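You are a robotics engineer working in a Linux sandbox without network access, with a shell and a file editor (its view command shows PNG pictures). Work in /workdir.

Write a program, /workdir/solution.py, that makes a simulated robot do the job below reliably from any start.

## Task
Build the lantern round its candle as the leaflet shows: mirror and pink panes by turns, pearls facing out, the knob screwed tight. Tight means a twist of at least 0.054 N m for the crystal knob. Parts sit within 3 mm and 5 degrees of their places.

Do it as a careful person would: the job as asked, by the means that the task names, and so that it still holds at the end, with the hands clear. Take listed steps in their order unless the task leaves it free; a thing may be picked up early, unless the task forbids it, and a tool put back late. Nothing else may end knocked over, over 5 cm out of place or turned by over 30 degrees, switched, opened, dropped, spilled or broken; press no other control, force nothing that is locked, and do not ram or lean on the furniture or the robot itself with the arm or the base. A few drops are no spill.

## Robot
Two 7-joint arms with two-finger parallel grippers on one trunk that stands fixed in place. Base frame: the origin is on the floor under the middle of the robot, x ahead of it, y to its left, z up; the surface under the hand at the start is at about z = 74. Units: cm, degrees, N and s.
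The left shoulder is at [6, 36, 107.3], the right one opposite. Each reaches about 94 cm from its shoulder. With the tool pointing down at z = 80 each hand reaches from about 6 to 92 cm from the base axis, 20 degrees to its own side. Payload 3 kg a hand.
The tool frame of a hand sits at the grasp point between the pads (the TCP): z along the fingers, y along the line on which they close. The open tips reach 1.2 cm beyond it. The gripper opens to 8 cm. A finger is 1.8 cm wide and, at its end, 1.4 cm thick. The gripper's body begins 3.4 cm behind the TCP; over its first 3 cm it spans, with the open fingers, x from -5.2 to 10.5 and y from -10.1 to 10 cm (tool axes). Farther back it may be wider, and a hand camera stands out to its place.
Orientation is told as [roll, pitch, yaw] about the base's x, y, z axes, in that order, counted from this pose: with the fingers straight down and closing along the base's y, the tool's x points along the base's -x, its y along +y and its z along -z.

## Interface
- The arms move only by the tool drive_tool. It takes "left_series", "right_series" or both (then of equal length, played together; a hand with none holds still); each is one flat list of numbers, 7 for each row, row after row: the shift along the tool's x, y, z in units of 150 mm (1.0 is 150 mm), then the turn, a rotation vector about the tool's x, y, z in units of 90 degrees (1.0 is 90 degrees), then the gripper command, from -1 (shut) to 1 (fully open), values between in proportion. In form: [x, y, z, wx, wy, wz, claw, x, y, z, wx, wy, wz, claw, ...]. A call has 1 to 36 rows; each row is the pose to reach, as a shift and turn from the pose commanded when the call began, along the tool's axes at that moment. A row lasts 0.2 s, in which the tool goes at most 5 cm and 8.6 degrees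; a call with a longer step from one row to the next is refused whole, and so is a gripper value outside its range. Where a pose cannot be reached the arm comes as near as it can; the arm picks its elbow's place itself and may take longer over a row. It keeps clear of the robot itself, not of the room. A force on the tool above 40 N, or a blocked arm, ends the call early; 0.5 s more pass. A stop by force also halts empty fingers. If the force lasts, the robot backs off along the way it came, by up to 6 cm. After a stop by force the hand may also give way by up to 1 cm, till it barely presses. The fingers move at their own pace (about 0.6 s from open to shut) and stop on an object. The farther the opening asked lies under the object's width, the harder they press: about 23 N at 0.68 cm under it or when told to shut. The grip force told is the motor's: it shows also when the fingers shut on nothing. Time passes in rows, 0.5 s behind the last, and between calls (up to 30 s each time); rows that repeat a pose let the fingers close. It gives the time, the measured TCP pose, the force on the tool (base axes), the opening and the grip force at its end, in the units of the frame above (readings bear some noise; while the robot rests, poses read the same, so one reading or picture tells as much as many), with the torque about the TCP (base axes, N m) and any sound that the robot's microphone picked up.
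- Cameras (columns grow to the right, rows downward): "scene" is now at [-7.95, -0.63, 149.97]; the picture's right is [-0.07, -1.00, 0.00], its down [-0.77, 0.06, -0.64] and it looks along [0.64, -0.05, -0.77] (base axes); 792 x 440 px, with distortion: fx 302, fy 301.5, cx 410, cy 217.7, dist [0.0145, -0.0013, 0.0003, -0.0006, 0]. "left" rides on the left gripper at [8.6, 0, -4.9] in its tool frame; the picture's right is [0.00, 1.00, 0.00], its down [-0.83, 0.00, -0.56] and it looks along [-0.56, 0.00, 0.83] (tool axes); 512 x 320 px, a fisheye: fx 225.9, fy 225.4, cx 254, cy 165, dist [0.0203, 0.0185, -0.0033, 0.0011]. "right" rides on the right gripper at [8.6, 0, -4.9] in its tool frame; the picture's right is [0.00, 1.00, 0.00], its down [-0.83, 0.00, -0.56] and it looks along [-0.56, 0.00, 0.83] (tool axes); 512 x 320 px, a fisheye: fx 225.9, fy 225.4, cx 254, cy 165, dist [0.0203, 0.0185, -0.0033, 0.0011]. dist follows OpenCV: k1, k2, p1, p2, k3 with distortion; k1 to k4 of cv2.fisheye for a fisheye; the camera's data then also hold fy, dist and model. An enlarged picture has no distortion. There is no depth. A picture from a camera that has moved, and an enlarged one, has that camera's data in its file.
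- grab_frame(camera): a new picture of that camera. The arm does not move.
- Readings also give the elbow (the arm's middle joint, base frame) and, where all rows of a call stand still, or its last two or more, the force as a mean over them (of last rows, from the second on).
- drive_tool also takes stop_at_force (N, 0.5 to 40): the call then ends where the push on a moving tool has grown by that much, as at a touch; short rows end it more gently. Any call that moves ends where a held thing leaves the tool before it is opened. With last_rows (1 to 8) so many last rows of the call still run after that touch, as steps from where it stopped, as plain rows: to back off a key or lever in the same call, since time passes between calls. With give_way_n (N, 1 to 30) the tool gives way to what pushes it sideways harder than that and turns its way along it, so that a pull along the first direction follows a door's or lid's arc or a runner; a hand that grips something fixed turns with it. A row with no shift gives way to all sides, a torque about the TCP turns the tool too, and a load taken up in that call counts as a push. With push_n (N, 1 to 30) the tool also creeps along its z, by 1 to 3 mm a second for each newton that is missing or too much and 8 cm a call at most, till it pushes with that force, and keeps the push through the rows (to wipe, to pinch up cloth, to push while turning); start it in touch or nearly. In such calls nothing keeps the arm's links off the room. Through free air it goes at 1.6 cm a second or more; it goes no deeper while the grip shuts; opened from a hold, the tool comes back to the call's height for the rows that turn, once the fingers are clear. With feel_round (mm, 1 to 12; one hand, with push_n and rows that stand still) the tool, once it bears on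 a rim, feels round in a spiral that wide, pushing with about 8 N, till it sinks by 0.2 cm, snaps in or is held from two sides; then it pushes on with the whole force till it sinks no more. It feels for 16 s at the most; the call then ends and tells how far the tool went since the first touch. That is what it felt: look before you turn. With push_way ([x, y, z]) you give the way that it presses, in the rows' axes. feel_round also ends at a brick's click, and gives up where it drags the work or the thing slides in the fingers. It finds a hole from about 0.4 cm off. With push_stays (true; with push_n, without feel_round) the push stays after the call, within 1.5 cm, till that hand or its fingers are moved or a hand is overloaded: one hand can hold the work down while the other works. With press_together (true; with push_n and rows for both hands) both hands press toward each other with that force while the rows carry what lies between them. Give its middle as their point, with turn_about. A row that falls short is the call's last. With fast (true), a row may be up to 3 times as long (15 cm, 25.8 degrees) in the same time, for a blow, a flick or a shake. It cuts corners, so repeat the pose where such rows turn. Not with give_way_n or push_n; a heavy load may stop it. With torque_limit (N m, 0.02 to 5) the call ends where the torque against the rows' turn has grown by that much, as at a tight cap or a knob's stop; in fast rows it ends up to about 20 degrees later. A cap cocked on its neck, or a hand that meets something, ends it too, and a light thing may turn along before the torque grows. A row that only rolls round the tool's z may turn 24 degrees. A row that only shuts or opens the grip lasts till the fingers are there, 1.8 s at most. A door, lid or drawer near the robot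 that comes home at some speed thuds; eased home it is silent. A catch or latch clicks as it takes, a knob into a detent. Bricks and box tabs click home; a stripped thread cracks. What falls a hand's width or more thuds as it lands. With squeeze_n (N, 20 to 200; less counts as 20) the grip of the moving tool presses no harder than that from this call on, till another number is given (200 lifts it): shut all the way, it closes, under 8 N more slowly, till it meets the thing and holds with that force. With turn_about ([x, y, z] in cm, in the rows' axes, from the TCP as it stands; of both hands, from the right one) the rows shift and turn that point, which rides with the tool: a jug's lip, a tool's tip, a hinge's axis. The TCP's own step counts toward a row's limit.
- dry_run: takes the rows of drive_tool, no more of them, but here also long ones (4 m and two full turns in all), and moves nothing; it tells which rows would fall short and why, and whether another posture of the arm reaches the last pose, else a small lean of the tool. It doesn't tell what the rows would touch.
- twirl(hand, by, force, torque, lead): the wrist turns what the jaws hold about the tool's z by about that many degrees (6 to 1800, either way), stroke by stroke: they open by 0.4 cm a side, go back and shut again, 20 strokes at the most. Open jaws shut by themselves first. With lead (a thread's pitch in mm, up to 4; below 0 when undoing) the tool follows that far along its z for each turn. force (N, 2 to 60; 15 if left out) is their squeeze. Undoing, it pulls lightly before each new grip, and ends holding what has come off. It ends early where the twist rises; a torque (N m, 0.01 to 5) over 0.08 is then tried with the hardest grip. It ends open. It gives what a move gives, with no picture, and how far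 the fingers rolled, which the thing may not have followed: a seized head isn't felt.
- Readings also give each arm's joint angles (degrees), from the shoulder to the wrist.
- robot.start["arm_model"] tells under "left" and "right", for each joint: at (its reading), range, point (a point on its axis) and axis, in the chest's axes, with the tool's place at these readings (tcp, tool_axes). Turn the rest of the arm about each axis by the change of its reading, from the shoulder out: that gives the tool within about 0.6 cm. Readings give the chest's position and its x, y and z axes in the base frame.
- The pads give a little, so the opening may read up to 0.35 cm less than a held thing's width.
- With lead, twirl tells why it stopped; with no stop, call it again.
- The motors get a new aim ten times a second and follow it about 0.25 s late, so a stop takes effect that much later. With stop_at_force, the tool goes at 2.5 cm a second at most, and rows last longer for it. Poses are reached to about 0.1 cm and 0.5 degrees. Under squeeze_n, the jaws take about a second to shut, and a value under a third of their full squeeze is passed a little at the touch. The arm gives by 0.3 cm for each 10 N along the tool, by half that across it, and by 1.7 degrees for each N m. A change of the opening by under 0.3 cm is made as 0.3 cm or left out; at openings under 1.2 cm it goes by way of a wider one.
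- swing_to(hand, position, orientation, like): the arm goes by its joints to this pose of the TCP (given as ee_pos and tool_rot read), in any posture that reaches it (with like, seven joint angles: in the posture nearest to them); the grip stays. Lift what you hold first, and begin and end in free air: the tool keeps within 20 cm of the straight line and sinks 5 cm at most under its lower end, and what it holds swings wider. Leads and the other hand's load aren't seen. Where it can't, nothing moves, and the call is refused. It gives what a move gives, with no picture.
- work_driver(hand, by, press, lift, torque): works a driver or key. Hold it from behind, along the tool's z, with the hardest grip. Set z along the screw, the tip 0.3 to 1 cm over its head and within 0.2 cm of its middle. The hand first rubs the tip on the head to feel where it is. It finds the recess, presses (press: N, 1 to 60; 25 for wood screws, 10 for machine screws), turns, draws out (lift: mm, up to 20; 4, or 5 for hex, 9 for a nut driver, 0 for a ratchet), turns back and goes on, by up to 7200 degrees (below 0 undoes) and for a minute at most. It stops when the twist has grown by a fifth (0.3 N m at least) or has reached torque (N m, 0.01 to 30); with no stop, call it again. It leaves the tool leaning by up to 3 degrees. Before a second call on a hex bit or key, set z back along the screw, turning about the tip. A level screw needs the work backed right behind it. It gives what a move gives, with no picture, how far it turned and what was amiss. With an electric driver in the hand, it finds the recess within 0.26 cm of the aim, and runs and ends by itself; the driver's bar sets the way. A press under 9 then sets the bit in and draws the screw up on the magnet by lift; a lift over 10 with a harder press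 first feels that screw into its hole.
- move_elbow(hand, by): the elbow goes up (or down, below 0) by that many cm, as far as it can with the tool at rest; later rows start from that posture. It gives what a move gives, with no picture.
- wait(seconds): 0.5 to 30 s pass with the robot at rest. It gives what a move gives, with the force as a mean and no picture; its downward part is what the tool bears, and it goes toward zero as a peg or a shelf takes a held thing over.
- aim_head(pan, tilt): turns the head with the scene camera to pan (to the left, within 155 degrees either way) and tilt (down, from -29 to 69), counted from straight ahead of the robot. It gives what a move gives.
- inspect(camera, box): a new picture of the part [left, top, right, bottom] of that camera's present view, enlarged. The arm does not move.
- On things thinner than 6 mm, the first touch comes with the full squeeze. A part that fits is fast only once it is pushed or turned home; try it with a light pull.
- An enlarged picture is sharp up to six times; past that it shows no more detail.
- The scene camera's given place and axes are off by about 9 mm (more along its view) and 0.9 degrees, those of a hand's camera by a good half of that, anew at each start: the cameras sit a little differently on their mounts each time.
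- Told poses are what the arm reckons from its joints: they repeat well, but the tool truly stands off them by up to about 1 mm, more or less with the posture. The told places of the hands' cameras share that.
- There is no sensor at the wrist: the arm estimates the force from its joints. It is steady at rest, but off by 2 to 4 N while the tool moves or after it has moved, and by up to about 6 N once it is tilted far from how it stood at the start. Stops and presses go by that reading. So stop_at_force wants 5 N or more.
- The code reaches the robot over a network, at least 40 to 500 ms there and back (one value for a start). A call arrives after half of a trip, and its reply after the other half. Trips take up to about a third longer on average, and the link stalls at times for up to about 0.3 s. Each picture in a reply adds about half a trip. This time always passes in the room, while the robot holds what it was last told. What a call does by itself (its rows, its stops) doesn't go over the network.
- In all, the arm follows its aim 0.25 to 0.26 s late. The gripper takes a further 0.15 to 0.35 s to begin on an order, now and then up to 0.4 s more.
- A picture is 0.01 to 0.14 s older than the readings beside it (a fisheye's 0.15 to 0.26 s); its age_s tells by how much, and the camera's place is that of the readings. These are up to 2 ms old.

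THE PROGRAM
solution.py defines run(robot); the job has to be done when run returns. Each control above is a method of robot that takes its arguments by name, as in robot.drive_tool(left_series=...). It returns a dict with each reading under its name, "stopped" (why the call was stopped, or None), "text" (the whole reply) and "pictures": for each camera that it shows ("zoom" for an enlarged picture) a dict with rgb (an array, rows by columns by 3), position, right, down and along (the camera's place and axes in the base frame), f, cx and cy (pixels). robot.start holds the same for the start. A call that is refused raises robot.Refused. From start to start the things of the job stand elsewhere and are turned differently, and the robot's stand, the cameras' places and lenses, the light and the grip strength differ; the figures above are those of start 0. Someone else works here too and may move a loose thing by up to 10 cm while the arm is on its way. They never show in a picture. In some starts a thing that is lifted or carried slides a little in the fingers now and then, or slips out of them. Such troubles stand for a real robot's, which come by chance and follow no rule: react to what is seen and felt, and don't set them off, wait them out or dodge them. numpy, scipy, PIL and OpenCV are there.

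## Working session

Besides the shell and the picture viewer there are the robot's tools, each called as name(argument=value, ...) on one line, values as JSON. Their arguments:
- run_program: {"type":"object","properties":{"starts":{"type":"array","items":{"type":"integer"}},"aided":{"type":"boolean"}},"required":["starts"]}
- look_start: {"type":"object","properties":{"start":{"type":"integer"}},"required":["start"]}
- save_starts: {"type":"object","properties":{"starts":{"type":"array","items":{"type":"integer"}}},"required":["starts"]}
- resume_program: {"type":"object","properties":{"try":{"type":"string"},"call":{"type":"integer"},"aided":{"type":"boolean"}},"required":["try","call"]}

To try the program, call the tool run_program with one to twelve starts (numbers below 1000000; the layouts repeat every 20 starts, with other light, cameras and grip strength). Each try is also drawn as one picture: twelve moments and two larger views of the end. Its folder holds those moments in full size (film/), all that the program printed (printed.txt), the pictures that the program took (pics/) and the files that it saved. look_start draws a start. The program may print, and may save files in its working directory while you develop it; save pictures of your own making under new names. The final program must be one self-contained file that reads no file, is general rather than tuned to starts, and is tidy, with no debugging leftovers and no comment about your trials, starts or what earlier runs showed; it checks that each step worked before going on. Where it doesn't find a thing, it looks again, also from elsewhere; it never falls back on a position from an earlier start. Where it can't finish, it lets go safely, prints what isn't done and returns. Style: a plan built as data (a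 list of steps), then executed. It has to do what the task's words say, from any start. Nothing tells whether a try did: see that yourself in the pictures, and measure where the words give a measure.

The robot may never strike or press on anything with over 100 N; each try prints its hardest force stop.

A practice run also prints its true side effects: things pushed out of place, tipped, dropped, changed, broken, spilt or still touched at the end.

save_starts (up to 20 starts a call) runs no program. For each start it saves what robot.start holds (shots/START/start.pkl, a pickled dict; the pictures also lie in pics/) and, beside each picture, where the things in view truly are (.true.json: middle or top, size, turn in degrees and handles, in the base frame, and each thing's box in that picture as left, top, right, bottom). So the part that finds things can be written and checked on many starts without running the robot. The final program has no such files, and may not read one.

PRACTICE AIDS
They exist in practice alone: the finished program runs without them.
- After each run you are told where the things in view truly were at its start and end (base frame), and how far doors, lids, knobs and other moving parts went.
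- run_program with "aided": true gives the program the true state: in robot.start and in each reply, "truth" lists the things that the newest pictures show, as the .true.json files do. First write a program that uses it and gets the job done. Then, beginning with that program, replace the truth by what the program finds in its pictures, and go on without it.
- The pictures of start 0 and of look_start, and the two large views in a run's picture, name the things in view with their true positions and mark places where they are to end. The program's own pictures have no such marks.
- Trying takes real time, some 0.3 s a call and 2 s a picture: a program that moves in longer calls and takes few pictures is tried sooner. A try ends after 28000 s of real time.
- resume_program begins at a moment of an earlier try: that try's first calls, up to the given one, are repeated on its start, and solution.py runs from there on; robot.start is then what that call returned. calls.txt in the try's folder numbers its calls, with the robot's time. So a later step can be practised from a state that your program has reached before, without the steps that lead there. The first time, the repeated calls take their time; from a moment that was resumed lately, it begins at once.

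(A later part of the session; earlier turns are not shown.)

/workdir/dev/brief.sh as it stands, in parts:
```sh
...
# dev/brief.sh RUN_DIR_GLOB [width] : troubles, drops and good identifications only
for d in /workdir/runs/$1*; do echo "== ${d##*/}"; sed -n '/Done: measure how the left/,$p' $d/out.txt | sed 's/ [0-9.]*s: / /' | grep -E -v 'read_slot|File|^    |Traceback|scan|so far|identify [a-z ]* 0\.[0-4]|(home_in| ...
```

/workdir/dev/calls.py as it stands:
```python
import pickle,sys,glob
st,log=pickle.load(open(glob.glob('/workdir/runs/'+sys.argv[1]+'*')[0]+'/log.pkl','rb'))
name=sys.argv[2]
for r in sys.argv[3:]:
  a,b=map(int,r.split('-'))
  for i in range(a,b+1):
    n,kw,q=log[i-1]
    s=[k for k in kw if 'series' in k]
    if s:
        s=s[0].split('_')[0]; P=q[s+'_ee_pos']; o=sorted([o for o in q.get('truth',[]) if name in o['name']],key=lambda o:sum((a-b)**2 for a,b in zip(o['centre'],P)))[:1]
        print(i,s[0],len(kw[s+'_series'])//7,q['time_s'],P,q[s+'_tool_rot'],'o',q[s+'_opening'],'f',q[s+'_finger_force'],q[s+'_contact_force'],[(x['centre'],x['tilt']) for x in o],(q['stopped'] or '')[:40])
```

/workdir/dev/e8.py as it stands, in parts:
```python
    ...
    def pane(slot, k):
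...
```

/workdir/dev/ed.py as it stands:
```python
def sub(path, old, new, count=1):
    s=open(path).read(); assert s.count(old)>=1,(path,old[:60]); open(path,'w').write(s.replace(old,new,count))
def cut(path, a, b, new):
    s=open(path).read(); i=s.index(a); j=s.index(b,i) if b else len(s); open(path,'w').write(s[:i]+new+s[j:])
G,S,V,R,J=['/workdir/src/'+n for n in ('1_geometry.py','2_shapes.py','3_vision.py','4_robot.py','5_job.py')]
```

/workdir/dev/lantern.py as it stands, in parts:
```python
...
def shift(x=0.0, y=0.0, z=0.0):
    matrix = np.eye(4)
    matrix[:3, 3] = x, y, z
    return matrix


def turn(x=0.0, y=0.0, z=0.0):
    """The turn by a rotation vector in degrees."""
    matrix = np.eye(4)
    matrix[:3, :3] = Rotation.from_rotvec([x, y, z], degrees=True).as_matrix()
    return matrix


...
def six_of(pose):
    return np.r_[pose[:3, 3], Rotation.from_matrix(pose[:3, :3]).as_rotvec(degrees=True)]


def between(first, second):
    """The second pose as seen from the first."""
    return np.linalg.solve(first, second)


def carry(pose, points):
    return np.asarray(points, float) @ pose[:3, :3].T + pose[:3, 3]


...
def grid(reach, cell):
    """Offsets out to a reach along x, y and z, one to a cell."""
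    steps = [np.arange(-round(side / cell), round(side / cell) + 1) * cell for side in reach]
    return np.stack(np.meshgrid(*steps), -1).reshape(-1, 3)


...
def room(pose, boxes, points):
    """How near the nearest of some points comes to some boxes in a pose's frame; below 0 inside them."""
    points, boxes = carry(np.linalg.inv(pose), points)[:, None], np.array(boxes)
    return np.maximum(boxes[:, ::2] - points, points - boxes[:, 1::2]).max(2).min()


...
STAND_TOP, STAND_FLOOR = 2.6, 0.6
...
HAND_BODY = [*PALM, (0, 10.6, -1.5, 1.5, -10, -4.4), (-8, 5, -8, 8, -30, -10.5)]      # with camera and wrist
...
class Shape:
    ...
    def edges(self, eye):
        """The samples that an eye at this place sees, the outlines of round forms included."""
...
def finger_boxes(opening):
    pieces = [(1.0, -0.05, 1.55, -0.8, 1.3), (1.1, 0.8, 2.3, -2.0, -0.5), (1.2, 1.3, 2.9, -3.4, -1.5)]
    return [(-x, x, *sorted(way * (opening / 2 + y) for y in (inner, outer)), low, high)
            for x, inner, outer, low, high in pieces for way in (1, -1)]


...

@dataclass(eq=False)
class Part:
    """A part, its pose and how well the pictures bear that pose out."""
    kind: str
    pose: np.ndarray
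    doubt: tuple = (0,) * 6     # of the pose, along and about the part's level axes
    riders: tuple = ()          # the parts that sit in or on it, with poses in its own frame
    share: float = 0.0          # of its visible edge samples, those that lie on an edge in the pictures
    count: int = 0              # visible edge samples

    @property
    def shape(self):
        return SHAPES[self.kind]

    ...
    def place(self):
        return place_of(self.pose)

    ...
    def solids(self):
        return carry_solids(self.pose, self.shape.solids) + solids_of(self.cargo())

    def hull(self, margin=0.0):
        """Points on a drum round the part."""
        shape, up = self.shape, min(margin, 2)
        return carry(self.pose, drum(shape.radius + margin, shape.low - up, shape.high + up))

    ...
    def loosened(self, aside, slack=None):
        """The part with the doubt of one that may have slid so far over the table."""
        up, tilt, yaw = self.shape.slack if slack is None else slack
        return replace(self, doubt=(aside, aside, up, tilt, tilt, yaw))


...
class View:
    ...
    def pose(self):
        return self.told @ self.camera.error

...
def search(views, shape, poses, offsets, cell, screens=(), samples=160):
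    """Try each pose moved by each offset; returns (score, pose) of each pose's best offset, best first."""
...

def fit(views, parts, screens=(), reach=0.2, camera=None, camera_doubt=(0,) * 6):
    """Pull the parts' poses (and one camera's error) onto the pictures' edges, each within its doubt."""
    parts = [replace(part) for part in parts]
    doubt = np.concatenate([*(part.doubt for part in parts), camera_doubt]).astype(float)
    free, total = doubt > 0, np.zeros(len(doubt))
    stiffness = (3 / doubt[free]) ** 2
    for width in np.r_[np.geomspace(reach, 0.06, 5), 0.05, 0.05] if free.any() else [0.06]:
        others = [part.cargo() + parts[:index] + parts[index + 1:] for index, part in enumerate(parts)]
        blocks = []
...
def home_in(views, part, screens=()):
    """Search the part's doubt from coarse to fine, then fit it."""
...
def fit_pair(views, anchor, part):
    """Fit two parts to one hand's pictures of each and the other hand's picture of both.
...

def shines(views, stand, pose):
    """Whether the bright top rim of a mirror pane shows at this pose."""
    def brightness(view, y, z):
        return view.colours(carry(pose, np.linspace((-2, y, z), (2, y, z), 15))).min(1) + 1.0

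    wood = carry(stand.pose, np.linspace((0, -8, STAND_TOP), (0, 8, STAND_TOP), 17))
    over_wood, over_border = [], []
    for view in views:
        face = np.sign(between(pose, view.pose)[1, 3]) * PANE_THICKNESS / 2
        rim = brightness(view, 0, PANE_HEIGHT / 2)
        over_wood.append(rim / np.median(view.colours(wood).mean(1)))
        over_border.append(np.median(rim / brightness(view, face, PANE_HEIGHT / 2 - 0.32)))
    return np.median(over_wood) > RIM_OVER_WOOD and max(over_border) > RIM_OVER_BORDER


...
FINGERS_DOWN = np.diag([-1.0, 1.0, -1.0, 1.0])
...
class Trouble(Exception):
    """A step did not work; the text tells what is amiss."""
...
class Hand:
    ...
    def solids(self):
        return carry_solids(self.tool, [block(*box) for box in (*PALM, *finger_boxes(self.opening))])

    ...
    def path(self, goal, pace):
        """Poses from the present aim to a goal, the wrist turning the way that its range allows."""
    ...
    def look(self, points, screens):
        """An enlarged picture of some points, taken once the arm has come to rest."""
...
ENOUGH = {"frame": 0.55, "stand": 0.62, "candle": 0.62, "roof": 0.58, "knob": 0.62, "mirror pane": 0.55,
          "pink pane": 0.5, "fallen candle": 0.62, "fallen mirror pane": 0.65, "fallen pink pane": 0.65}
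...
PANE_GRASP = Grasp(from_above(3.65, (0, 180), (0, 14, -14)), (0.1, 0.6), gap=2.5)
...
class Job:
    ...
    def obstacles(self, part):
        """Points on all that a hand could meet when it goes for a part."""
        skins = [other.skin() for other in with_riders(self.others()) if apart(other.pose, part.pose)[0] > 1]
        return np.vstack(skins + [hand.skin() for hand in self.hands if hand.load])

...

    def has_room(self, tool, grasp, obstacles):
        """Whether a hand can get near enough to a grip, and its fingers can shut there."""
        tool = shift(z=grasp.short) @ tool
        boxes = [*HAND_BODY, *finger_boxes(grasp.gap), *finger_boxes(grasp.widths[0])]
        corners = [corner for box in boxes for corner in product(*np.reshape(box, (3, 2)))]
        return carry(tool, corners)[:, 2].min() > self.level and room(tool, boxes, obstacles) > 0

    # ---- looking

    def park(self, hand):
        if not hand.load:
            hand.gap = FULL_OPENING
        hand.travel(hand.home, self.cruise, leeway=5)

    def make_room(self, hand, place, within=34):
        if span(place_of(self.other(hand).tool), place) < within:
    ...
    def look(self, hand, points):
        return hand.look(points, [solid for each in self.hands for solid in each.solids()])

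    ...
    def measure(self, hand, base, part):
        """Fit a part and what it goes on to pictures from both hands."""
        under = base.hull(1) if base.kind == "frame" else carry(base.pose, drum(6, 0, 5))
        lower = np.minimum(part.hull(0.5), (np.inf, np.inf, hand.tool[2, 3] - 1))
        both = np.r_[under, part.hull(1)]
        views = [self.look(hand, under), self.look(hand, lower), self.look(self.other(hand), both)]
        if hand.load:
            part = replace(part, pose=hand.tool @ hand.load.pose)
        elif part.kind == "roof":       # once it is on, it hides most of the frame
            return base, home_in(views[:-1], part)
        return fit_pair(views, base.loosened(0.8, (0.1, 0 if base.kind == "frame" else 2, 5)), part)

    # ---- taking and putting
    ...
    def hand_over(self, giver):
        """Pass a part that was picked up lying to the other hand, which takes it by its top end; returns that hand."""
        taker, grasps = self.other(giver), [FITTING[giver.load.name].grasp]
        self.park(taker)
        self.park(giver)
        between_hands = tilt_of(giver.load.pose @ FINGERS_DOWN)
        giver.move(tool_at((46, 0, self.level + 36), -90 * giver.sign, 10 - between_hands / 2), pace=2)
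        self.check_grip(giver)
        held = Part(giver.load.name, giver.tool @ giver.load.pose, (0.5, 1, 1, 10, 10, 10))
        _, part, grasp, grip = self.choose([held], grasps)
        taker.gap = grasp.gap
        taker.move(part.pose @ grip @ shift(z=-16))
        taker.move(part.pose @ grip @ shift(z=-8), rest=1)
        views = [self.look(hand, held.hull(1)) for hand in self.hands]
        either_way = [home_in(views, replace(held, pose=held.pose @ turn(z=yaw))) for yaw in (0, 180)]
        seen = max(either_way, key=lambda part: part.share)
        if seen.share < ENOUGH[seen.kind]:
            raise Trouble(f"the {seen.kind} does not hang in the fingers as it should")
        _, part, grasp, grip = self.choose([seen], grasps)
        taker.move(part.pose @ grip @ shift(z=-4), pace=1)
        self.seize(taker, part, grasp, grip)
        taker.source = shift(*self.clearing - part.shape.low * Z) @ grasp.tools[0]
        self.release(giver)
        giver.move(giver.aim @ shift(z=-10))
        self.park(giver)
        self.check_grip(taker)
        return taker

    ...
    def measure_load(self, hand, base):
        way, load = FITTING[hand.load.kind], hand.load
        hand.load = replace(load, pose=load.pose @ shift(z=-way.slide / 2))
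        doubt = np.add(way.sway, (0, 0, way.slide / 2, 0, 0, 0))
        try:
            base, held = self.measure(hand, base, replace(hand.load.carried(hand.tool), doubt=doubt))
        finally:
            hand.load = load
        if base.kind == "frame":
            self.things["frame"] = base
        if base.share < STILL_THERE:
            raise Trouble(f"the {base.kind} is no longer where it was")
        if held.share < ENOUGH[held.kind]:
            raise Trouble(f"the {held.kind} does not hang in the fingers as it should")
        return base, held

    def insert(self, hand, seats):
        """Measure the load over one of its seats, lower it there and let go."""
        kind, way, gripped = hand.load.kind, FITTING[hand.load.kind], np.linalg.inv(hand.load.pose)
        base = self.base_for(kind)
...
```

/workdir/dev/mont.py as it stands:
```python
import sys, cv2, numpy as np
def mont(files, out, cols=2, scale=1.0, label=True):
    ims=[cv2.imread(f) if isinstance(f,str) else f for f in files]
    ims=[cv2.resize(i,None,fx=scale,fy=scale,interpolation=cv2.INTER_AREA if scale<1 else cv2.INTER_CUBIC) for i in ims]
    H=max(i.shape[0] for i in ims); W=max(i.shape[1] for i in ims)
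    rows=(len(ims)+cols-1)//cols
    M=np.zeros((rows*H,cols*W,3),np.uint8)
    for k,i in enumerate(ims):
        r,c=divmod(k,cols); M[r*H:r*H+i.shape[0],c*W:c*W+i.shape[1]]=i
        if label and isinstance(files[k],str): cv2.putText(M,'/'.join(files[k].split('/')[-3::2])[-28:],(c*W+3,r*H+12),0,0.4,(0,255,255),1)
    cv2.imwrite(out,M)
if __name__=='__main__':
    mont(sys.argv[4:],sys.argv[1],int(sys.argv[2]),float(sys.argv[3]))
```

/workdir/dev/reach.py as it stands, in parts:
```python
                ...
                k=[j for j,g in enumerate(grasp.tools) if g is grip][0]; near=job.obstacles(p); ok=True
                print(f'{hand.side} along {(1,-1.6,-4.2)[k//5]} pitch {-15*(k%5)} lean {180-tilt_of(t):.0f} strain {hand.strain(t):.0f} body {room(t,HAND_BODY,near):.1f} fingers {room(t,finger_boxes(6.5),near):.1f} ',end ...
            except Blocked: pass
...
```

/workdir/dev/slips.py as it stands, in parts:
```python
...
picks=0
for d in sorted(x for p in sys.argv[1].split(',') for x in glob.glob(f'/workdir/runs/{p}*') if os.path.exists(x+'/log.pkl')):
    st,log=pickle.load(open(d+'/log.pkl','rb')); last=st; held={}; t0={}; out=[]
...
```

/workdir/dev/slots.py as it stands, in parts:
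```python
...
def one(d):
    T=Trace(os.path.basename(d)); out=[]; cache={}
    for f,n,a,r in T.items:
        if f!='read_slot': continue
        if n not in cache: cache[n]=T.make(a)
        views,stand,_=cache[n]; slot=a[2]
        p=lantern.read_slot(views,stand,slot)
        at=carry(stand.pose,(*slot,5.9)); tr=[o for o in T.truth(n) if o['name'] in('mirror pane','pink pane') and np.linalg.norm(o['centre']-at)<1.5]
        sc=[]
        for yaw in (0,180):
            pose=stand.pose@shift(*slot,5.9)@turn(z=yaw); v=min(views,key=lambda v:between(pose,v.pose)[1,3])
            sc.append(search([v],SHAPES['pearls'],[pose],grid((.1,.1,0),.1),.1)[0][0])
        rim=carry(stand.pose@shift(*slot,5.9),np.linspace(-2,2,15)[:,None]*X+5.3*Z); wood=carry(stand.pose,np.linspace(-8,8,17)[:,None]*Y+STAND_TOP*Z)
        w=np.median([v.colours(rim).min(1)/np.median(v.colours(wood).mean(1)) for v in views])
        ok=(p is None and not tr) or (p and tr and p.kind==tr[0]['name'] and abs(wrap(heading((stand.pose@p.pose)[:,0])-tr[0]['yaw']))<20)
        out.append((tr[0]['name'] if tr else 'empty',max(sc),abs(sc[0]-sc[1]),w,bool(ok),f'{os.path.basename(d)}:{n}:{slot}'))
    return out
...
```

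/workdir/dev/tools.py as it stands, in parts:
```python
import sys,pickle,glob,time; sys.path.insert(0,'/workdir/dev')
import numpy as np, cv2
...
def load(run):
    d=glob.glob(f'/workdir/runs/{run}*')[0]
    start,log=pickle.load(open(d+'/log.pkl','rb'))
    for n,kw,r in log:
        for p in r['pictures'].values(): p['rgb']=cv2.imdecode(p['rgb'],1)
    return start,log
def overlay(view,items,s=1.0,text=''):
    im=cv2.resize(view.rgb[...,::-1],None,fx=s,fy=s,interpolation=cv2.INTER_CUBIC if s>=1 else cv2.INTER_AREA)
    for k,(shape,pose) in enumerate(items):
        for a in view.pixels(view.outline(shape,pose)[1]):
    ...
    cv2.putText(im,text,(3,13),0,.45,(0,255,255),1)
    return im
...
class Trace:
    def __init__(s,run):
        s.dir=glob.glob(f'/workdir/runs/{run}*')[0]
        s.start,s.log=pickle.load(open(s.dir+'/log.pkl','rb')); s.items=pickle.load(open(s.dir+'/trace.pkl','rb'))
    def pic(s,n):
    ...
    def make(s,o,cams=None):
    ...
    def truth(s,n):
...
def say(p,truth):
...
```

View /workdir/m.png

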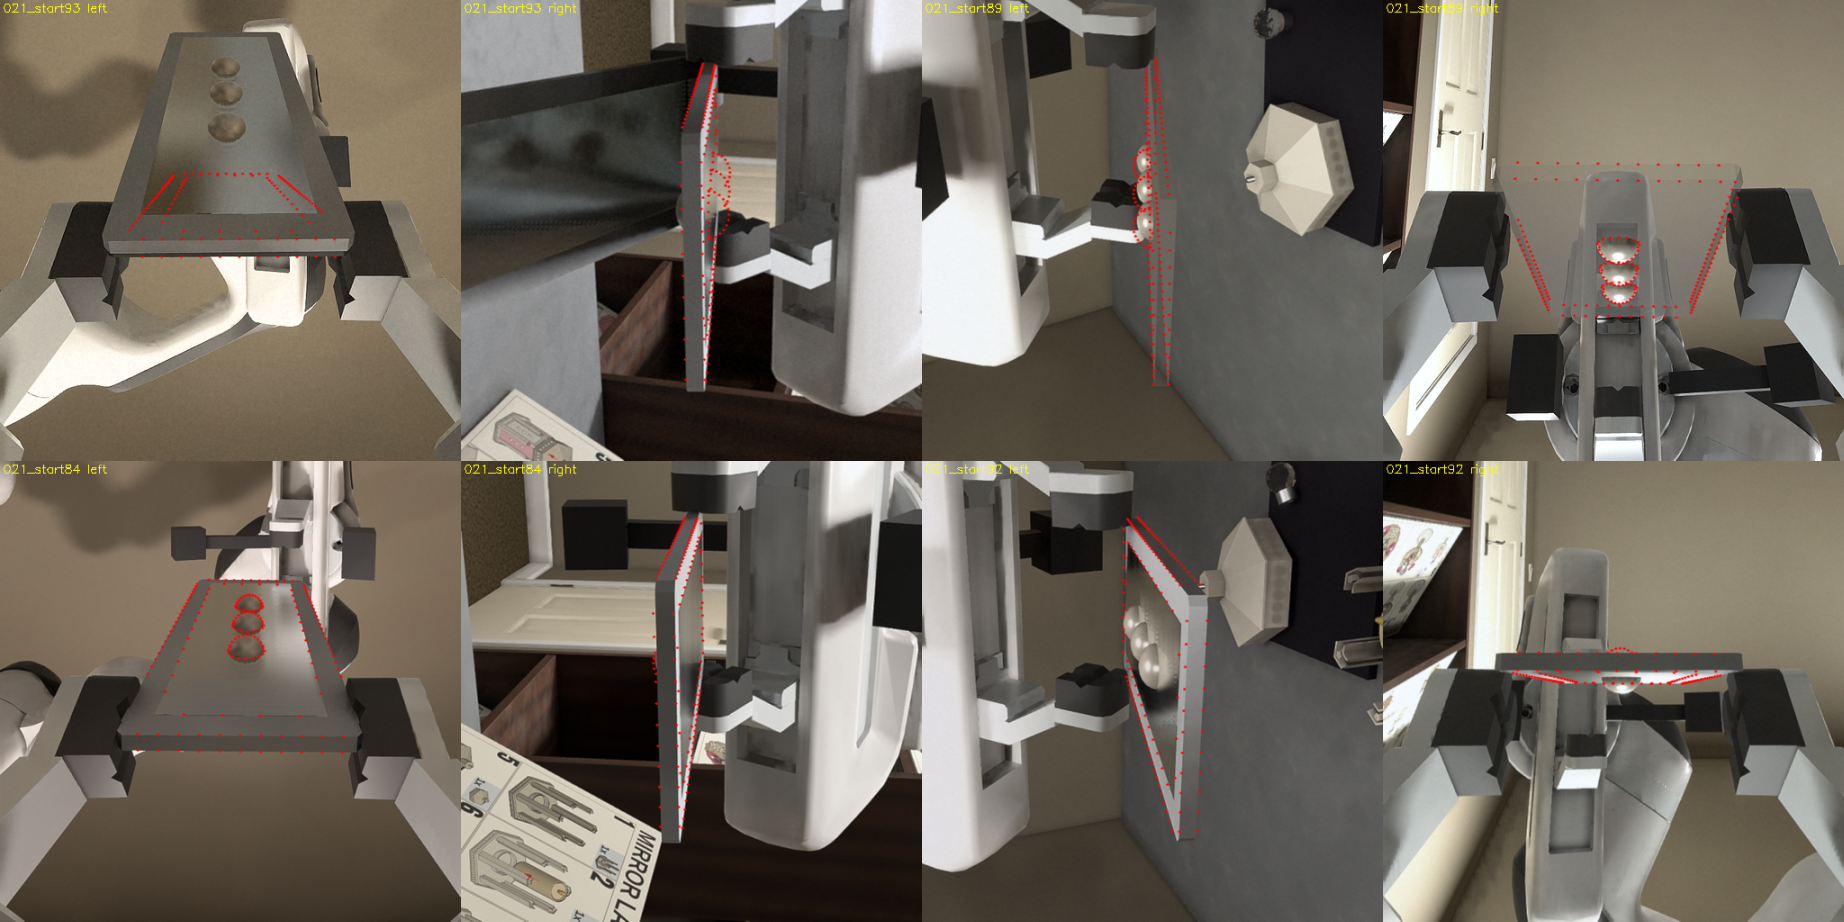

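```bash
cd /workdir && cat > /tmp/t5.py <<'E'
import sys,os; sys.path.insert(0,'/workdir/dev')
from tools import *
from multiprocessing import Pool
def one(d):
    T=Trace(os.path.basename(d)); out=[]
    for f,n,a,r in T.items:
        if f!='fit_pair' or 'pane' not in a[2]['kind']: continue
        views,base,part=T.make(a); base,part=fit_pair(views,base,part)
        tr=min((o for o in T.truth(n) if o['name']==part.kind),key=lambda o:np.linalg.norm(part.place-o['centre']))
        side=carry(np.linalg.inv(part.pose),tr['centre'])[1]
        row=[]
        for yaw in (0,180):
            p=fit(views,[replace(part,pose=part.pose@turn(z=yaw),doubt=(0,)*6)],base.solids())[0]
            q=fit(views,[Part('pearls',part.pose@turn(z=yaw))],base.solids()+(part.solids()[-1:] if 'mirror' in part.kind else []))[0]
            row+=[p.count*(p.share-.5),q.share,q.count]
        out.append((part.kind,part.place[2]<83,side,row,f'{os.path.basename(d)}:{n}'))
    return out
with Pool(2) as P: R=sum(P.map(one,sorted(d for p in ('017','021') for d in glob.glob(f'/workdir/runs/{p}*') if os.path.exists(d+'/trace.pkl'))),[])
pickle.dump(R,open('/tmp/flip.pkl','wb'))
for k in ('mirror pane','pink pane'):
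  for seated in (False,True):
    r=[x for x in R if x[0]==k and x[1]==seated and x[2]<0]; A=np.array([x[3] for x in r])
    print(k,'seated' if seated else 'held',len(r),'score diff',np.percentile(A[:,0]-A[:,3],[0,5,50]),'pearl share right',np.percentile(A[:,1],[0,5,50]),'wrong',np.percentile(A[:,4],[50,95,100]),'diff',np.percentile(A[:,1]-A[:,4],[0,5,50]),'counts',A[:,2].min(),A[:,5].min())
print([x for x in R if x[2]>=0])
E
timeout 570 python3 /tmp/t5.py
```

```text
mirror pane held 40 score diff [15.   20.25 61.25] pearl share right [0.43 0.55 0.87] wrong [0.2  0.57 0.62] diff [0.05 0.21 0.64] counts 26.0 27.0
mirror pane seated 41 score diff [-11.5   2.5  50.5] pearl share right [0.4  0.46 0.8 ] wrong [0.35 0.59 0.7 ] diff [0.   0.02 0.42] counts 36.0 44.0
pink pane held 39 score diff [ 48.5   71.15 119.5 ] pearl share right [0.53 0.7  0.92] wrong [0.15 0.46 0.53] diff [0.28 0.4  0.73] counts 133.0 136.0
pink pane seated 39 score diff [41.5  43.35 93.  ] pearl share right [0.61 0.64 0.79] wrong [0.23 0.53 0.59] diff [0.2  0.22 0.53] counts 133.0 138.0
[('pink pane', np.False_, np.float64(0.012415181849810608), [np.float64(74.0), np.float64(0.6), 150, np.float64(53.50000000000002), np.float64(0.46496815286624205), 157], '017_start81:346'), ('mirror pane', np.False_, np.float64(0.2222729742907319), [np.float64(137.0), np.float64(0.0), 0, np.float64(203.0), np.float64(0.9), 180], '021_start92:308'), ('mirror pane', np.True_, np.float64(0.2875938143728547), [np.float64(60.50000000000001), np.float64(0.42857142857142855), 28, np.float64(117.49999999999999), np.float64(0.8238636363636364), 176], '021_start92:320')]
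```

```bash
cd /workdir && python3 - <<'E'
import sys; sys.path.insert(0,'dev')
from ed import *
sub(V,'''def shines(views, stand, pose):''','''def either_face(views, part, screens=()):
    """A part fitted as it is and turned about; returns the one that explains more edges."""
    ways = [replace(part, pose=part.pose @ turn(z=yaw)) for yaw in (0, 180)]
    fitted = [home_in(views, way, screens) if any(part.doubt) else fit(views, [way], screens)[0] for way in ways]
    return max(fitted, key=lambda way: way.count * (way.share - 0.5))


def shines(views, stand, pose):''')
sub(J,'''        return fit_pair(views, base.loosened(0.8, (0.1, 0 if base.kind == "frame" else 2, 5)), part)
''','''        base, part = fit_pair(views, base.loosened(0.8, (0.1, 0 if base.kind == "frame" else 2, 5)), part)
        if hand.load and hand.grasp is PANE_GRASP:
            return base, either_face(views, replace(part, doubt=SURE), base.solids())
        return base, part
''')
sub(J,'''        views = [self.look(hand, held.hull(1)) for hand in self.hands]
        either_way = [home_in(views, replace(held, pose=held.pose @ turn(z=yaw))) for yaw in (0, 180)]
        seen = max(either_way, key=lambda part: part.share)
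''','''        views = [self.look(hand, held.hull(2.5)) for hand in self.hands]
        swung = [giver.tool @ turn(y=angle) @ giver.load.pose for angle in range(-40, 41, 5)]
        seen = either_face(views, replace(held, pose=search(views, held.shape, swung, grid((1, 1, 1), 0.25), 0.25)[0][1]))
''')
sub(J,'''            raise Trouble(f"the {held.kind} does not hang in the fingers as it should")
        return base, held
''','''            raise Trouble(f"the {held.kind} does not hang in the fingers as it should")
        if between(hand.tool @ load.pose, held.pose)[1, 1] < 0:
            hand.load = replace(load, pose=load.pose @ turn(z=180))
            raise Trouble(f"the {held.kind} has its pearls on the other face")
        return base, held
''')
sub(S,'''    doubt: tuple = (0,) * 6     # of the pose''','''    doubt: tuple = SURE         # of the pose''')
sub(S,'''@dataclass(eq=False)
class Part:''','''SURE = (0,) * 6


@dataclass(eq=False)
class Part:''')
sub(V,'camera_doubt=(0,) * 6):','camera_doubt=SURE):')
E
cat src/*.py > dev/lantern.py; cat > /tmp/t4.py <<'E'
import sys; sys.path.insert(0,'/workdir/dev')
from tools import *
ims=[]
for run,n in (('021_start93',362),('021_start93',373),('021_start89',471),('021_start89',366),('021_start84',229),('021_start84',312),('021_start88',223),('021_start92',293)):
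    T=Trace(run); its=[i for i in T.items if i[0]=='home_in' and i[1]==n]
    views,held=T.make(its[0][2])[:2]
    q=T.log[n-1][2]
    def tool(s):
        p=shift(*q[s+'_ee_pos']); p[:3,:3]=Rotation.from_euler('xyz',q[s+'_tool_rot'],degrees=True).as_matrix(); return p@FINGERS_DOWN
    g=[tool(s) for s in ('left','right') if q[s+'_opening']>4][0]; load=between(g,held.pose); t0=time.time()
    swung = [g @ turn(y=angle) @ load for angle in range(-40, 41, 5)]
    found=search(views, held.shape, swung, grid((1, 1, 1), 0.25), 0.25)
    for doubt in ((0.5,1,1,10,10,10),(0.5,0.5,0.5,5,5,5)):
        best=either_face(views,replace(held,pose=found[0][1],doubt=doubt))
        print(run,round(found[0][0],2),say(best,T.truth(n)),six_of(between(held.pose,best.pose)),round(time.time()-t0,1))
    for v in views: ims.append(overlay(v,[(best.shape,best.pose)],1.0,f'{run} {v.camera.name}'))
mont(ims,'/workdir/m.png',6,0.6)
E
python3 /tmp/t4.py
```

```text
Traceback (most recent call last):
  File "/tmp/t4.py", line 10, in <module>
    g=[tool(s) for s in ('left','right') if q[s+'_opening']>4][0]; load=between(g,held.pose); t0=time.time()
                                            ~^^^^^^^^^^^^^^
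KeyError: 'left_opening'
```

View /workdir/m.png

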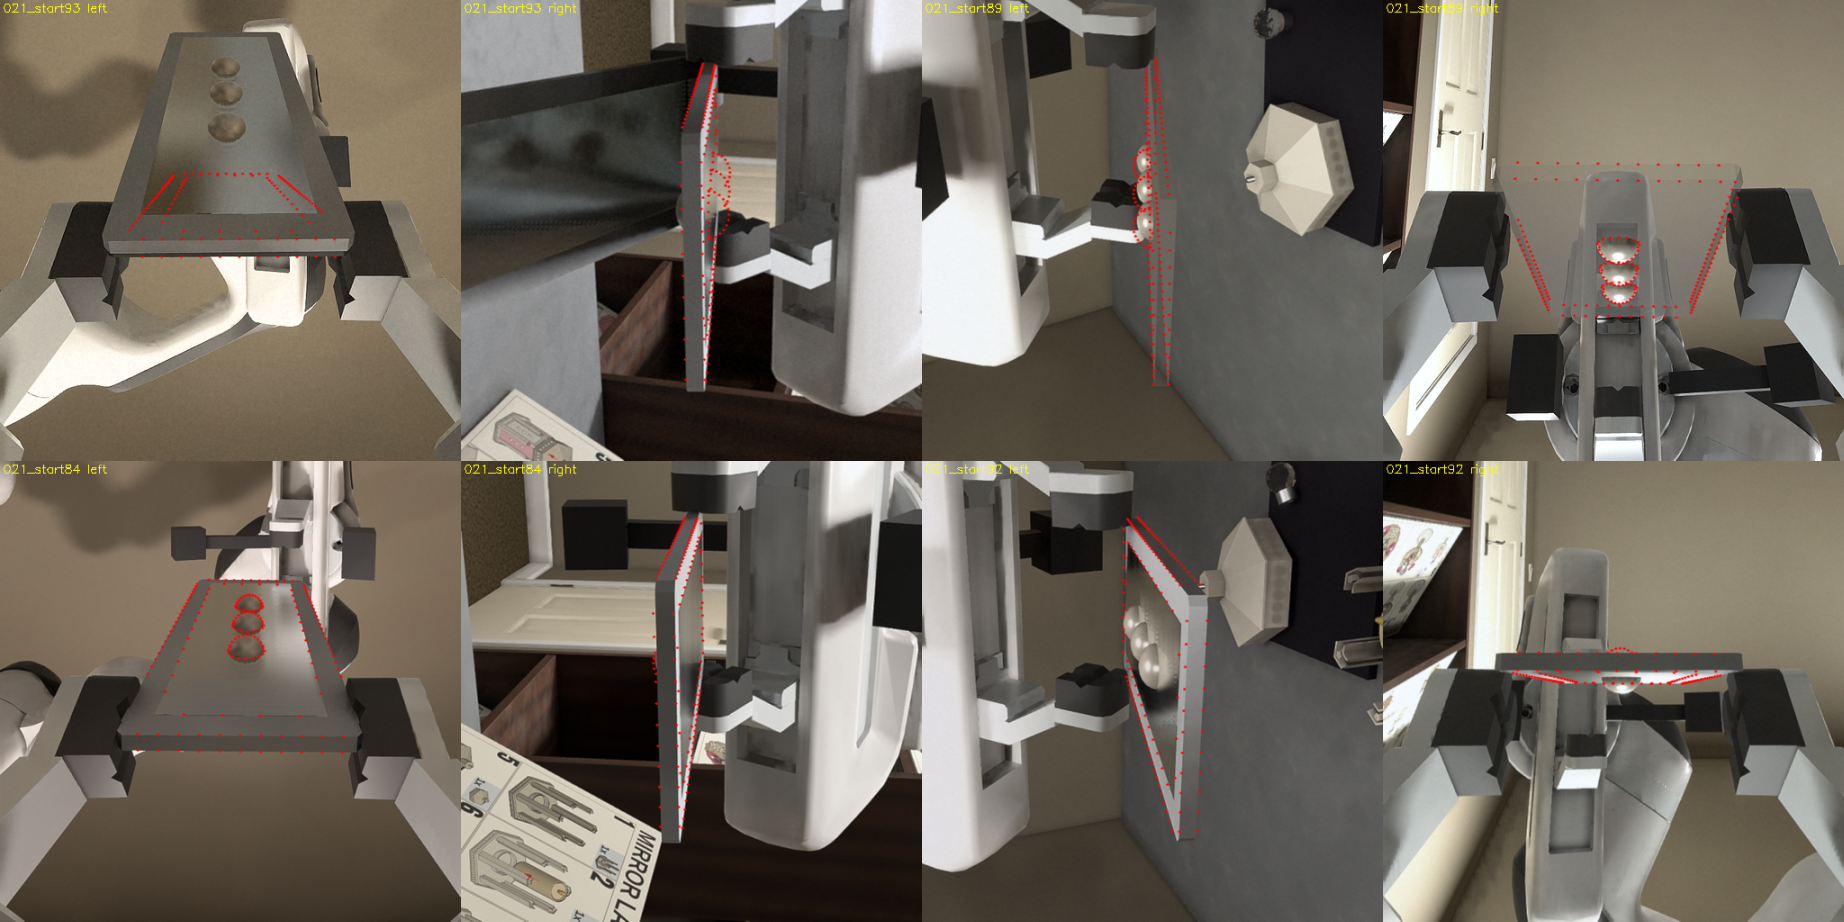

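```bash
cd /workdir && sed -i 's/q=T.log\[n-1\]\[2\]/q=T.log[n-2][2]/' /tmp/t4.py && python3 /tmp/t4.py
```

```text
021_start93 0.32 mirror pane 0.63/319 err 0.09 1.05 1.67 yaw -0.8 tilt 61.2/102 [-0.06 -1.33 -0.19 16.39  1.93  0.4 ] 1.0
021_start93 0.32 mirror pane 0.47/318 err -0.03 0.88 1.33 yaw -179.9 tilt 61.2/102 [   0.06   -1.33   -0.2    -1.52   25.64 -177.88] 1.4
021_start93 0.31 mirror pane 0.77/279 err 0.11 0.12 -0.03 yaw -179.9 tilt 111.1/69 [  -0.01    3.17   -0.95   -1.48  -51.96 -172.17] 1.1
021_start93 0.31 mirror pane 0.77/279 err 0.11 0.12 -0.03 yaw -179.9 tilt 111.1/69 [  -0.01    3.17   -0.95   -1.49  -51.96 -172.15] 1.4
021_start89 0.32 pink pane 0.68/392 err 0.04 0.32 0.21 yaw -179.9 tilt 62.3/117 [-0.05  0.24  0.42  0.32 -0.24  0.02] 1.0
021_start89 0.32 pink pane 0.69/391 err 0.04 0.32 0.21 yaw -179.9 tilt 62.3/117 [-0.05  0.24  0.42  0.32 -0.24  0.02] 1.4
021_start89 0.46 mirror pane 0.79/258 err -0.07 -0.24 -0.19 yaw 180.0 tilt 54.9/55 [ -0.03   0.02   0.08   0.76  -0.34 175.34] 1.0
021_start89 0.46 mirror pane 0.79/258 err -0.07 -0.24 -0.19 yaw 180.0 tilt 54.9/55 [ -0.03   0.02   0.08   0.76  -0.34 175.34] 1.4
021_start84 0.44 mirror pane 0.93/311 err -0.01 0.15 0.03 yaw 179.7 tilt 86.4/93 [   0.1     0.21    0.28   -0.56   -2.12 -179.35] 1.0
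021_start84 0.44 mirror pane 0.93/311 err -0.01 0.15 0.03 yaw 179.7 tilt 86.4/93 [   0.1     0.21    0.28   -0.56   -2.12 -179.35] 1.4
021_start84 0.36 pink pane 0.83/348 err -0.07 0.22 -0.02 yaw -0.3 tilt 57.8/58 [-0.04  0.6  -0.07  4.81 -0.05 -1.12] 0.9
021_start84 0.36 pink pane 0.83/348 err -0.07 0.22 -0.02 yaw -0.3 tilt 57.8/58 [-0.04  0.6  -0.07  4.81 -0.05 -1.13] 1.3
021_start88 0.44 mirror pane 0.90/397 err -0.07 0.07 0.01 yaw 179.6 tilt 62.7/117 [-0.    0.07 -0.23 -0.5  -0.36  0.25] 1.0
021_start88 0.44 mirror pane 0.89/397 err -0.07 0.06 0.01 yaw 179.5 tilt 62.7/117 [-0.    0.07 -0.23 -0.51 -0.31  0.25] 1.4
021_start92 0.49 mirror pane 0.81/353 err -0.05 0.53 0.27 yaw -179.5 tilt 73.7/106 [ 0.07  0.34  0.52 -3.54 -0.25  0.54] 1.0
021_start92 0.49 mirror pane 0.67/345 err -0.05 -0.00 0.14 yaw -179.7 tilt 73.9/106 [ 0.06  0.29 -0.03 -3.66 -0.07  0.33] 1.3
```

View /workdir/m.png

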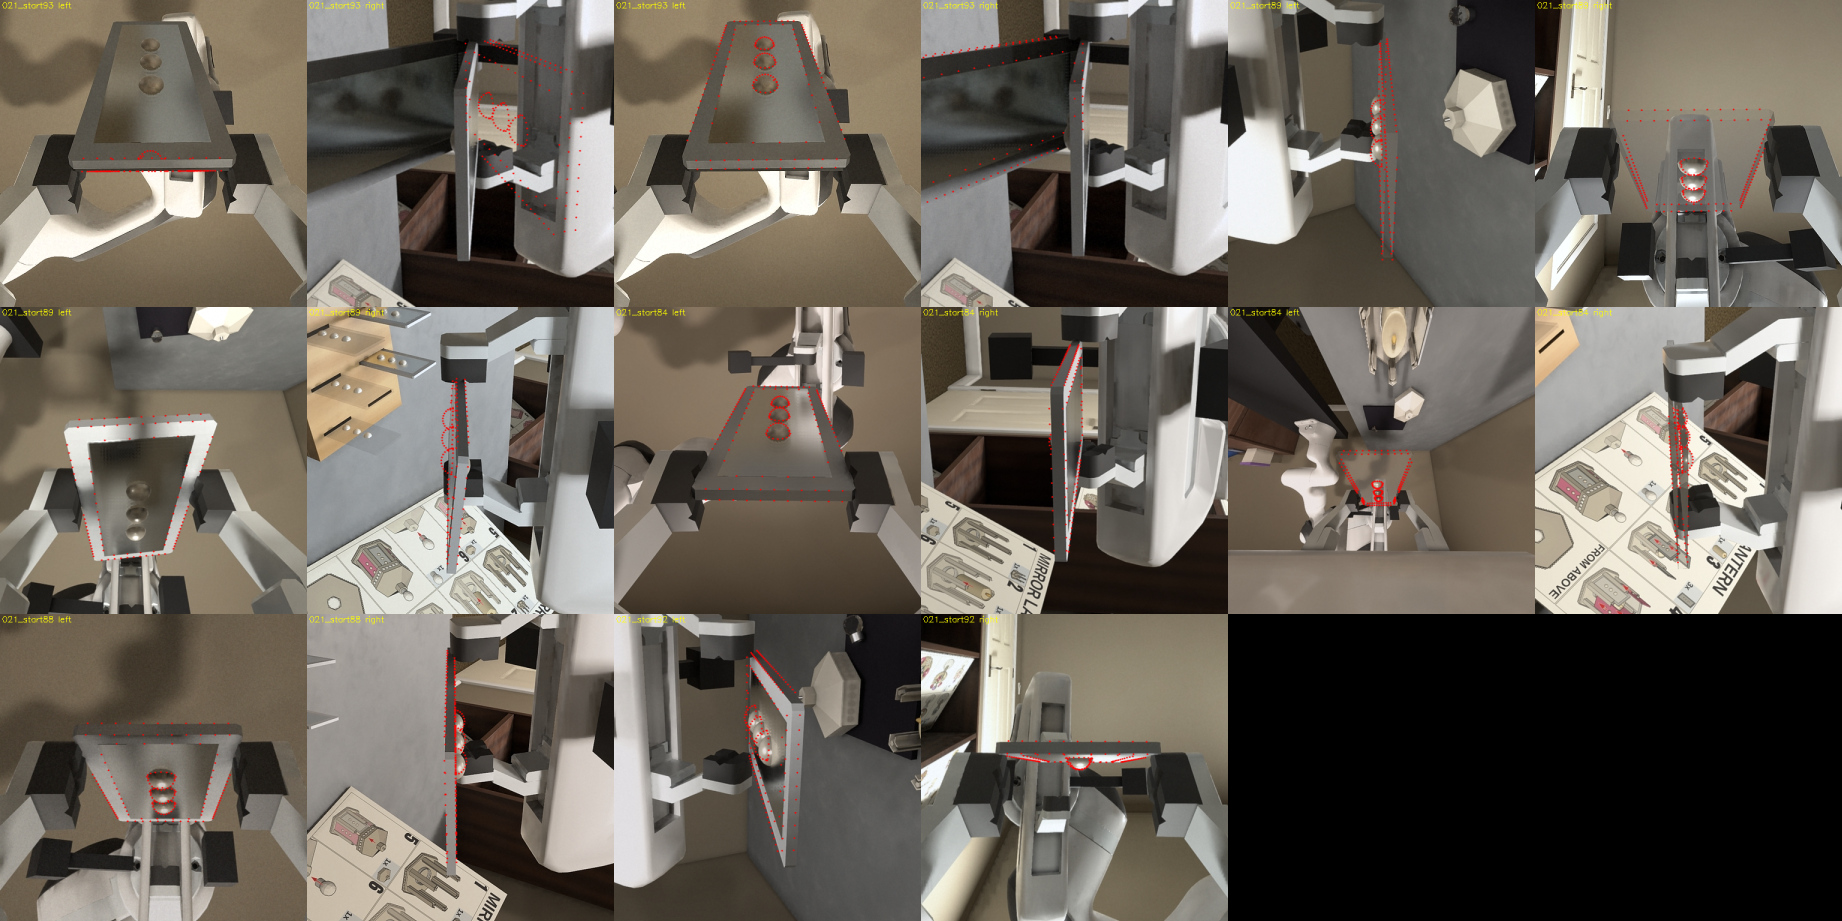

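```bash
cd /workdir && python3 dev/calls.py 021_start93 "mirror" 349-374 | cut -c1-190
```

```text
349 l 2 566.5 [61.71, 29.61, 88.39] [-0.2, 8.6, 6.7] o 6.5 f 0.1 [0.4, 0.1, -0.9] [([63.8, 29.8, 80.6], 36)] 
350 l 8 568.7 [61.7, 29.63, 84.82] [-0.1, 8.6, 6.7] o 6.5 f 0.0 [0.0, 0.4, -0.2] [([63.8, 29.8, 80.6], 36)] 
351 l 3 570.8 [61.72, 29.64, 84.85] [0.2, 8.5, 6.8] o 4.54 f 37.7 [0.6, 0.6, -0.5] [([63.8, 29.8, 80.6], 36)] 
352 l 2 571.8 [61.67, 29.59, 87.81] [0.3, 8.5, 6.8] o 4.54 f 38.0 [1.3, 0.6, -2.2] [([63.7, 29.8, 83.6], 36)] 
353 r 1 572.6 [42.0, -50.07, 107.99] [0.3, -0.2, 0.2] o 7.99 f 0.0 [1.1, -1.2, -1.3] [([54.8, 28.8, 79.9], 0)] 
354 l 3 573.8 [61.7, 29.62, 98.21] [0.2, 8.4, 6.8] o 4.54 f 38.1 [0.5, 0.2, -1.3] [([63.7, 29.8, 94.0], 36)] 
355 l 8 576.0 [42.0, 49.95, 107.9] [-0.1, -0.1, 0.0] o 4.54 f 38.2 [1.1, 0.4, -1.8] [([44.7, 49.9, 104.1], 45)] 
356 l 26 581.8 [45.94, -0.03, 110.13] [0.1, -57.4, -90.0] o 4.54 f 37.3 [0.3, 0.4, -1.4] [([45.9, -4.7, 110.3], 102)] 
357 r 12 585.0 [49.76, -22.96, 114.7] [77.8, 3.0, 13.4] o 2.52 f 0.0 [1.0, -2.3, -1.5] [([45.9, -4.7, 110.3], 102)] 
358 r 4 586.4 [47.86, -15.34, 113.06] [77.8, 3.1, 13.6] o 2.52 f 0.0 [0.1, -1.4, 0.1] [([45.9, -4.7, 110.3], 102)] 
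363 r 3 591.5 [47.86, -15.35, 113.06] [77.8, 3.1, 13.6] o 3.82 f 0.0 [0.0, -1.6, 0.0] [([45.9, -4.7, 110.3], 102)] 
364 r 3 592.6 [48.73, -18.7, 113.71] [77.8, 3.1, 13.5] o 3.82 f 0.1 [0.5, 0.2, -2.2] [([45.9, -4.7, 110.3], 102)] 
365 r 12 595.6 [41.97, -49.98, 107.88] [0.6, -0.3, -0.1] o 7.97 f 0.1 [2.4, -1.0, 0.5] [([45.9, -4.7, 110.3], 102)] 
366 l 19 600.0 [42.19, 50.02, 107.94] [-0.2, -0.3, -0.3] o 4.54 f 38.4 [0.5, 0.2, -0.9] [([44.9, 49.9, 104.1], 45)] 
367 l 26 606.0 [46.01, -0.01, 110.13] [-0.2, -57.5, -89.6] o 4.54 f 38.1 [0.3, -0.6, -1.3] [([45.9, -4.7, 110.3], 102)] 
368 r 12 609.0 [49.85, -22.85, 114.65] [78.0, 3.1, 13.8] o 2.54 f 0.0 [0.5, -2.3, -2.1] [([45.9, -4.7, 110.3], 102)] 
369 r 3 610.2 [47.95, -15.33, 112.98] [78.0, 3.2, 13.6] o 2.54 f 0.1 [0.8, -2.5, -1.1] [([45.9, -4.7, 110.3], 102)] 
374 r 3 615.4 [47.95, -15.34, 112.99] [78.0, 3.1, 13.6] o 3.83 f 0.1 [0.9, -2.3, -1.0] [([45.9, -4.7, 110.3], 102)] 
```

```bash
cd /workdir && python3 - <<'E'
import sys; sys.path.insert(0,'dev')
from ed import *
cut(V,'def either_face(','def shines(','''def either_face(views, pane, screens):
    """A pane as it is or turned about, whichever way its pearls suit the pictures better."""
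    ways = [fit(views, [Part(pane.kind, pane.pose @ turn(z=yaw))], screens)[0] for yaw in (0, 180)]
    return max(ways, key=lambda way: way.count * (way.share - 0.5))


''')
sub(J,'''        if hand.load and hand.grasp is PANE_GRASP:
            return base, either_face(views, replace(part, doubt=SURE), base.solids())
        return base, part
''','''        return base, either_face(views, part, base.solids()) if hand.load and hand.grasp is PANE_GRASP else part
''')
cut(J,'        swung = [giver.tool','        if seen.share < ENOUGH[seen.kind]:','''        guesses = [giver.tool @ turn(y=swing) @ giver.load.pose @ turn(z=yaw)
                   for swing, yaw in product(range(-30, 31, 5), (0, 180))]
        seen = home_in(views, replace(held, pose=search(views, held.shape, guesses, grid((1, 1, 1), 0.2), 0.2)[0][1]))
''')
sub(S,'''    doubt: tuple = SURE         # of the pose''','''    doubt: tuple = (0,) * 6     # of the pose''')
sub(S,'''SURE = (0,) * 6


''','')
sub(V,'camera_doubt=SURE):','camera_doubt=(0,) * 6):')
cut(J,'    def has_room(','    # ---- looking','''    def has_room(self, tool, grasp, obstacles):
        """Whether a hand can get near enough to a grip, and its fingers shut there on nothing else."""
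        raised, jaws = shift(z=grasp.short) @ tool, finger_boxes(grasp.widths[0])
        boxes = [*HAND_BODY, *finger_boxes(grasp.gap), *jaws]
        corners = [corner for box in boxes for corner in product(*np.reshape(box, (3, 2)))]
        tall = obstacles[obstacles[:, 2] > self.level + STAND_TOP + 1]
        return (carry(raised, corners)[:, 2].min() > self.level and room(raised, boxes, obstacles) > 0
                and room(tool, jaws, tall) > 0.3)

''')
E
cat src/*.py > dev/lantern.py; sed -i 's/{(1,-1.6,-4.2)\[k\/\/5\]} pitch {-15\*(k%5)}/{([1]*3+[-1.6]*5+[-4.2]*5)[k]} pitch {-15*([0,1,2]+[0,1,2,3,4]*2)[k]}/' dev/reach.py;  timeout 500 python3 dev/reach.py 2>&1 | cut -c1-210; cat dev/plan.py | head -30
```

```text
0 mirr 39 roll 18 z 6.5: BLOCKED || left along -1.6 pitch -45 lean 7 strain 88 body 7.7 fingers 3.7 
1 not found
2 mirr 90 roll -10 z 0.5: left along -4.2 pitch 0 lean 1 strain 44 body 4.6 fingers 8.8 
4 mirr 90 roll 0 z 0.2: left along -4.2 pitch 0 lean 0 strain 73 body 1.1 fingers 2.1 
7 pink 105 roll 3 z 0.5: left along -4.2 pitch -15 lean 1 strain 94 body 2.9 fingers 1.2 
8 mirr 90 roll -9 z 0.6: [-5. -2.] lean 18 body 0.3/1.4 | [-5.  0.] lean 0 body 2.3/2.4 | left along -4.2 pitch 0 lean 0 strain 34 body 1.9 fingers 5.1 
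9 pink 37 roll -6 z 6.9: left along -1.6 pitch -45 lean 8 strain 70 body 0.9 fingers 1.0 
10 not found
11 mirr 36 roll 0 z 7.4: left along -1.6 pitch -45 lean 9 strain 80 body 1.3 fingers 0.7 
12 pink 90 roll 9 z 0.7: left along -4.2 pitch -30 lean 32 strain 103 body 0.4 fingers 0.2 
13 mirr 90 roll 0 z 0.1: [5. 1.] lean 18 body 0.3/0.1 | [ 4. -3.] lean 18 body 1.1/1.4 | left along -1.6 pitch 0 lean 0 strain 83 body 1.1 fingers 2.5 
14 not found
15 mirr 85 roll 2 z 0.7: [ 5. -1.] lean 15 body 1.7/2.2 | left along -4.2 pitch 0 lean 5 strain 39 body 1.8 fingers 0.6 
16 mirr 90 roll 0 z 2.7: left along 1 pitch 0 lean 0 strain 41 body 1.6 fingers -0.6 
17 pink 37 roll 7 z 6.7: left along -1.6 pitch -45 lean 8 strain 52 body 0.7 fingers 0.8 
19 mirr 90 roll 0 z 3.1: left along -4.2 pitch -15 lean 15 strain 153 body 0.8 fingers -0.4 
20 pink 37 roll 6 z 6.8: left along -1.6 pitch -45 lean 8 strain 49 body 0.8 fingers 0.7 
21 mirr 90 roll -9 z 0.6: [ 3. -4.] lean 0 body 1.3/1.4 | left along 1 pitch 0 lean 0 strain 65 body 1.2 fingers 0.1 
22 mirr 17 roll -3 z 7.1: left along -4.2 pitch -60 lean 13 strain 62 body 2.8 fingers 1.1 
23 pink 75 roll -8 z 1.8: left along -4.2 pitch -30 lean 15 strain 60 body 0.5 fingers -0.4 
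24 mirr 109 roll 0 z 1.8: left along 1 pitch -15 lean 4 strain 116 body 2.2 fingers 2.3 
25 mirr 34 roll -1 z 7.4: left along -1.6 pitch -45 lean 11 strain 66 body 1.0 fingers 0.4 
26 pink 90 roll -8 z 0.3: [ 5. -2.] lean 1 body 0.7/0.3 | [ 5. -1.] lean 17 body 1.2/1.2 | left along 1 pitch 0 lean 1 strain 67 body 1.2 fingers 0.8 
28 pink 104 roll -3 z 1.3: left along 1 pitch -15 lean 1 strain 110 body 3.0 fingers 4.5 
"""planning only: which hand/pane/grip per side on each layout (new source against old/src_017)"""
import sys,json,glob,pickle,types,time; sys.path.insert(0,'/workdir/dev')
import numpy as np, lantern as NEW
OLD=types.ModuleType('old'); sys.modules['old']=OLD; exec(''.join(open(f).read() for f in sorted(glob.glob('/workdir/old/src_017/*.py'))),OLD.__dict__)
from lantern import *
class Rb:
    def __init__(s,k): s.start=pickle.load(open(f'/workdir/shots/{k}/start.pkl','rb'))
def plan(M,k):
    P=M.Part; new=M is NEW
    T=json.load(open(glob.glob(f'/workdir/shots/{k}/pics/*scene*.true.json')[0]))['things']; D={o['name']:o for o in T}
    at=lambda n,z:shift(*D[n]['centre'][:2],z)@turn(z=D[n]['yaw'])
    job=M.Job(Rb(k)); job.things={'frame':P('frame',at('lantern frame',74))}
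    job.number_sides(heading(job.frame.place-job.hands[0].shoulder)-30); out=[]
    def do(parts,seats,kind):
        goals=[job.frame.pose@s for s in seats]; t0=time.time()
        if new: hand,part,_,grip=job.choose(parts,[M.FITTING[kind].grasp],goals)
        else: hand,part,grip=job.choose(parts,M.HANDLING[kind].grips,goals)
        t=part.pose@grip; g=min((g@grip for g in goals),key=hand.strain)
        out.append(f'{hand.side[0]}{180-tilt_of(grip):.0f} {hand.strain(t):3.0f}/{hand.strain(g):3.0f} {max(hand.stretch(lifted(p,98)) for p in (t,g)):3.0f}')
        job.things['frame']=replace(job.frame,riders=(*job.frame.riders,P(kind,seats[0])))
        return part
    do([P('candle',at('pillar candle',75+3.575*new))],[shift(z=1.2+3.575*new)@turn(z=y) for y in range(0,360,60)],'candle')
    job.things['stand']=P('stand',at('pane stand',74),riders=tuple(P('mirror pane' if x<0 else 'pink pane',shift(x,y,5.9)) for x,y in STAND_SLOTS))
    for kind,side in [('mirror pane',s) for s in (1,5,3)]+[('pink pane',s) for s in (0,2,4)]:
        part=do([p for p in job.things['stand'].cargo() if p.kind==kind],[turn(z=30+60*side)@shift(GROOVE,0,6.5)@turn(z=90)],kind)
        s=job.things['stand']; job.things['stand']=replace(s,riders=tuple(r for r in s.riders if apart(s.pose@r.pose,part.pose)[0]>1))
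    do([P('roof',at('lantern roof',77.8))],[shift(z=12)@turn(z=y) for y in range(0,360,60)],'roof')
    do([P('knob',at('pillar candle',77.35))],[shift(z=18.95)@turn(z=y) for y in range(0,360,30)],'knob')
    return out
for k in range(20):
```

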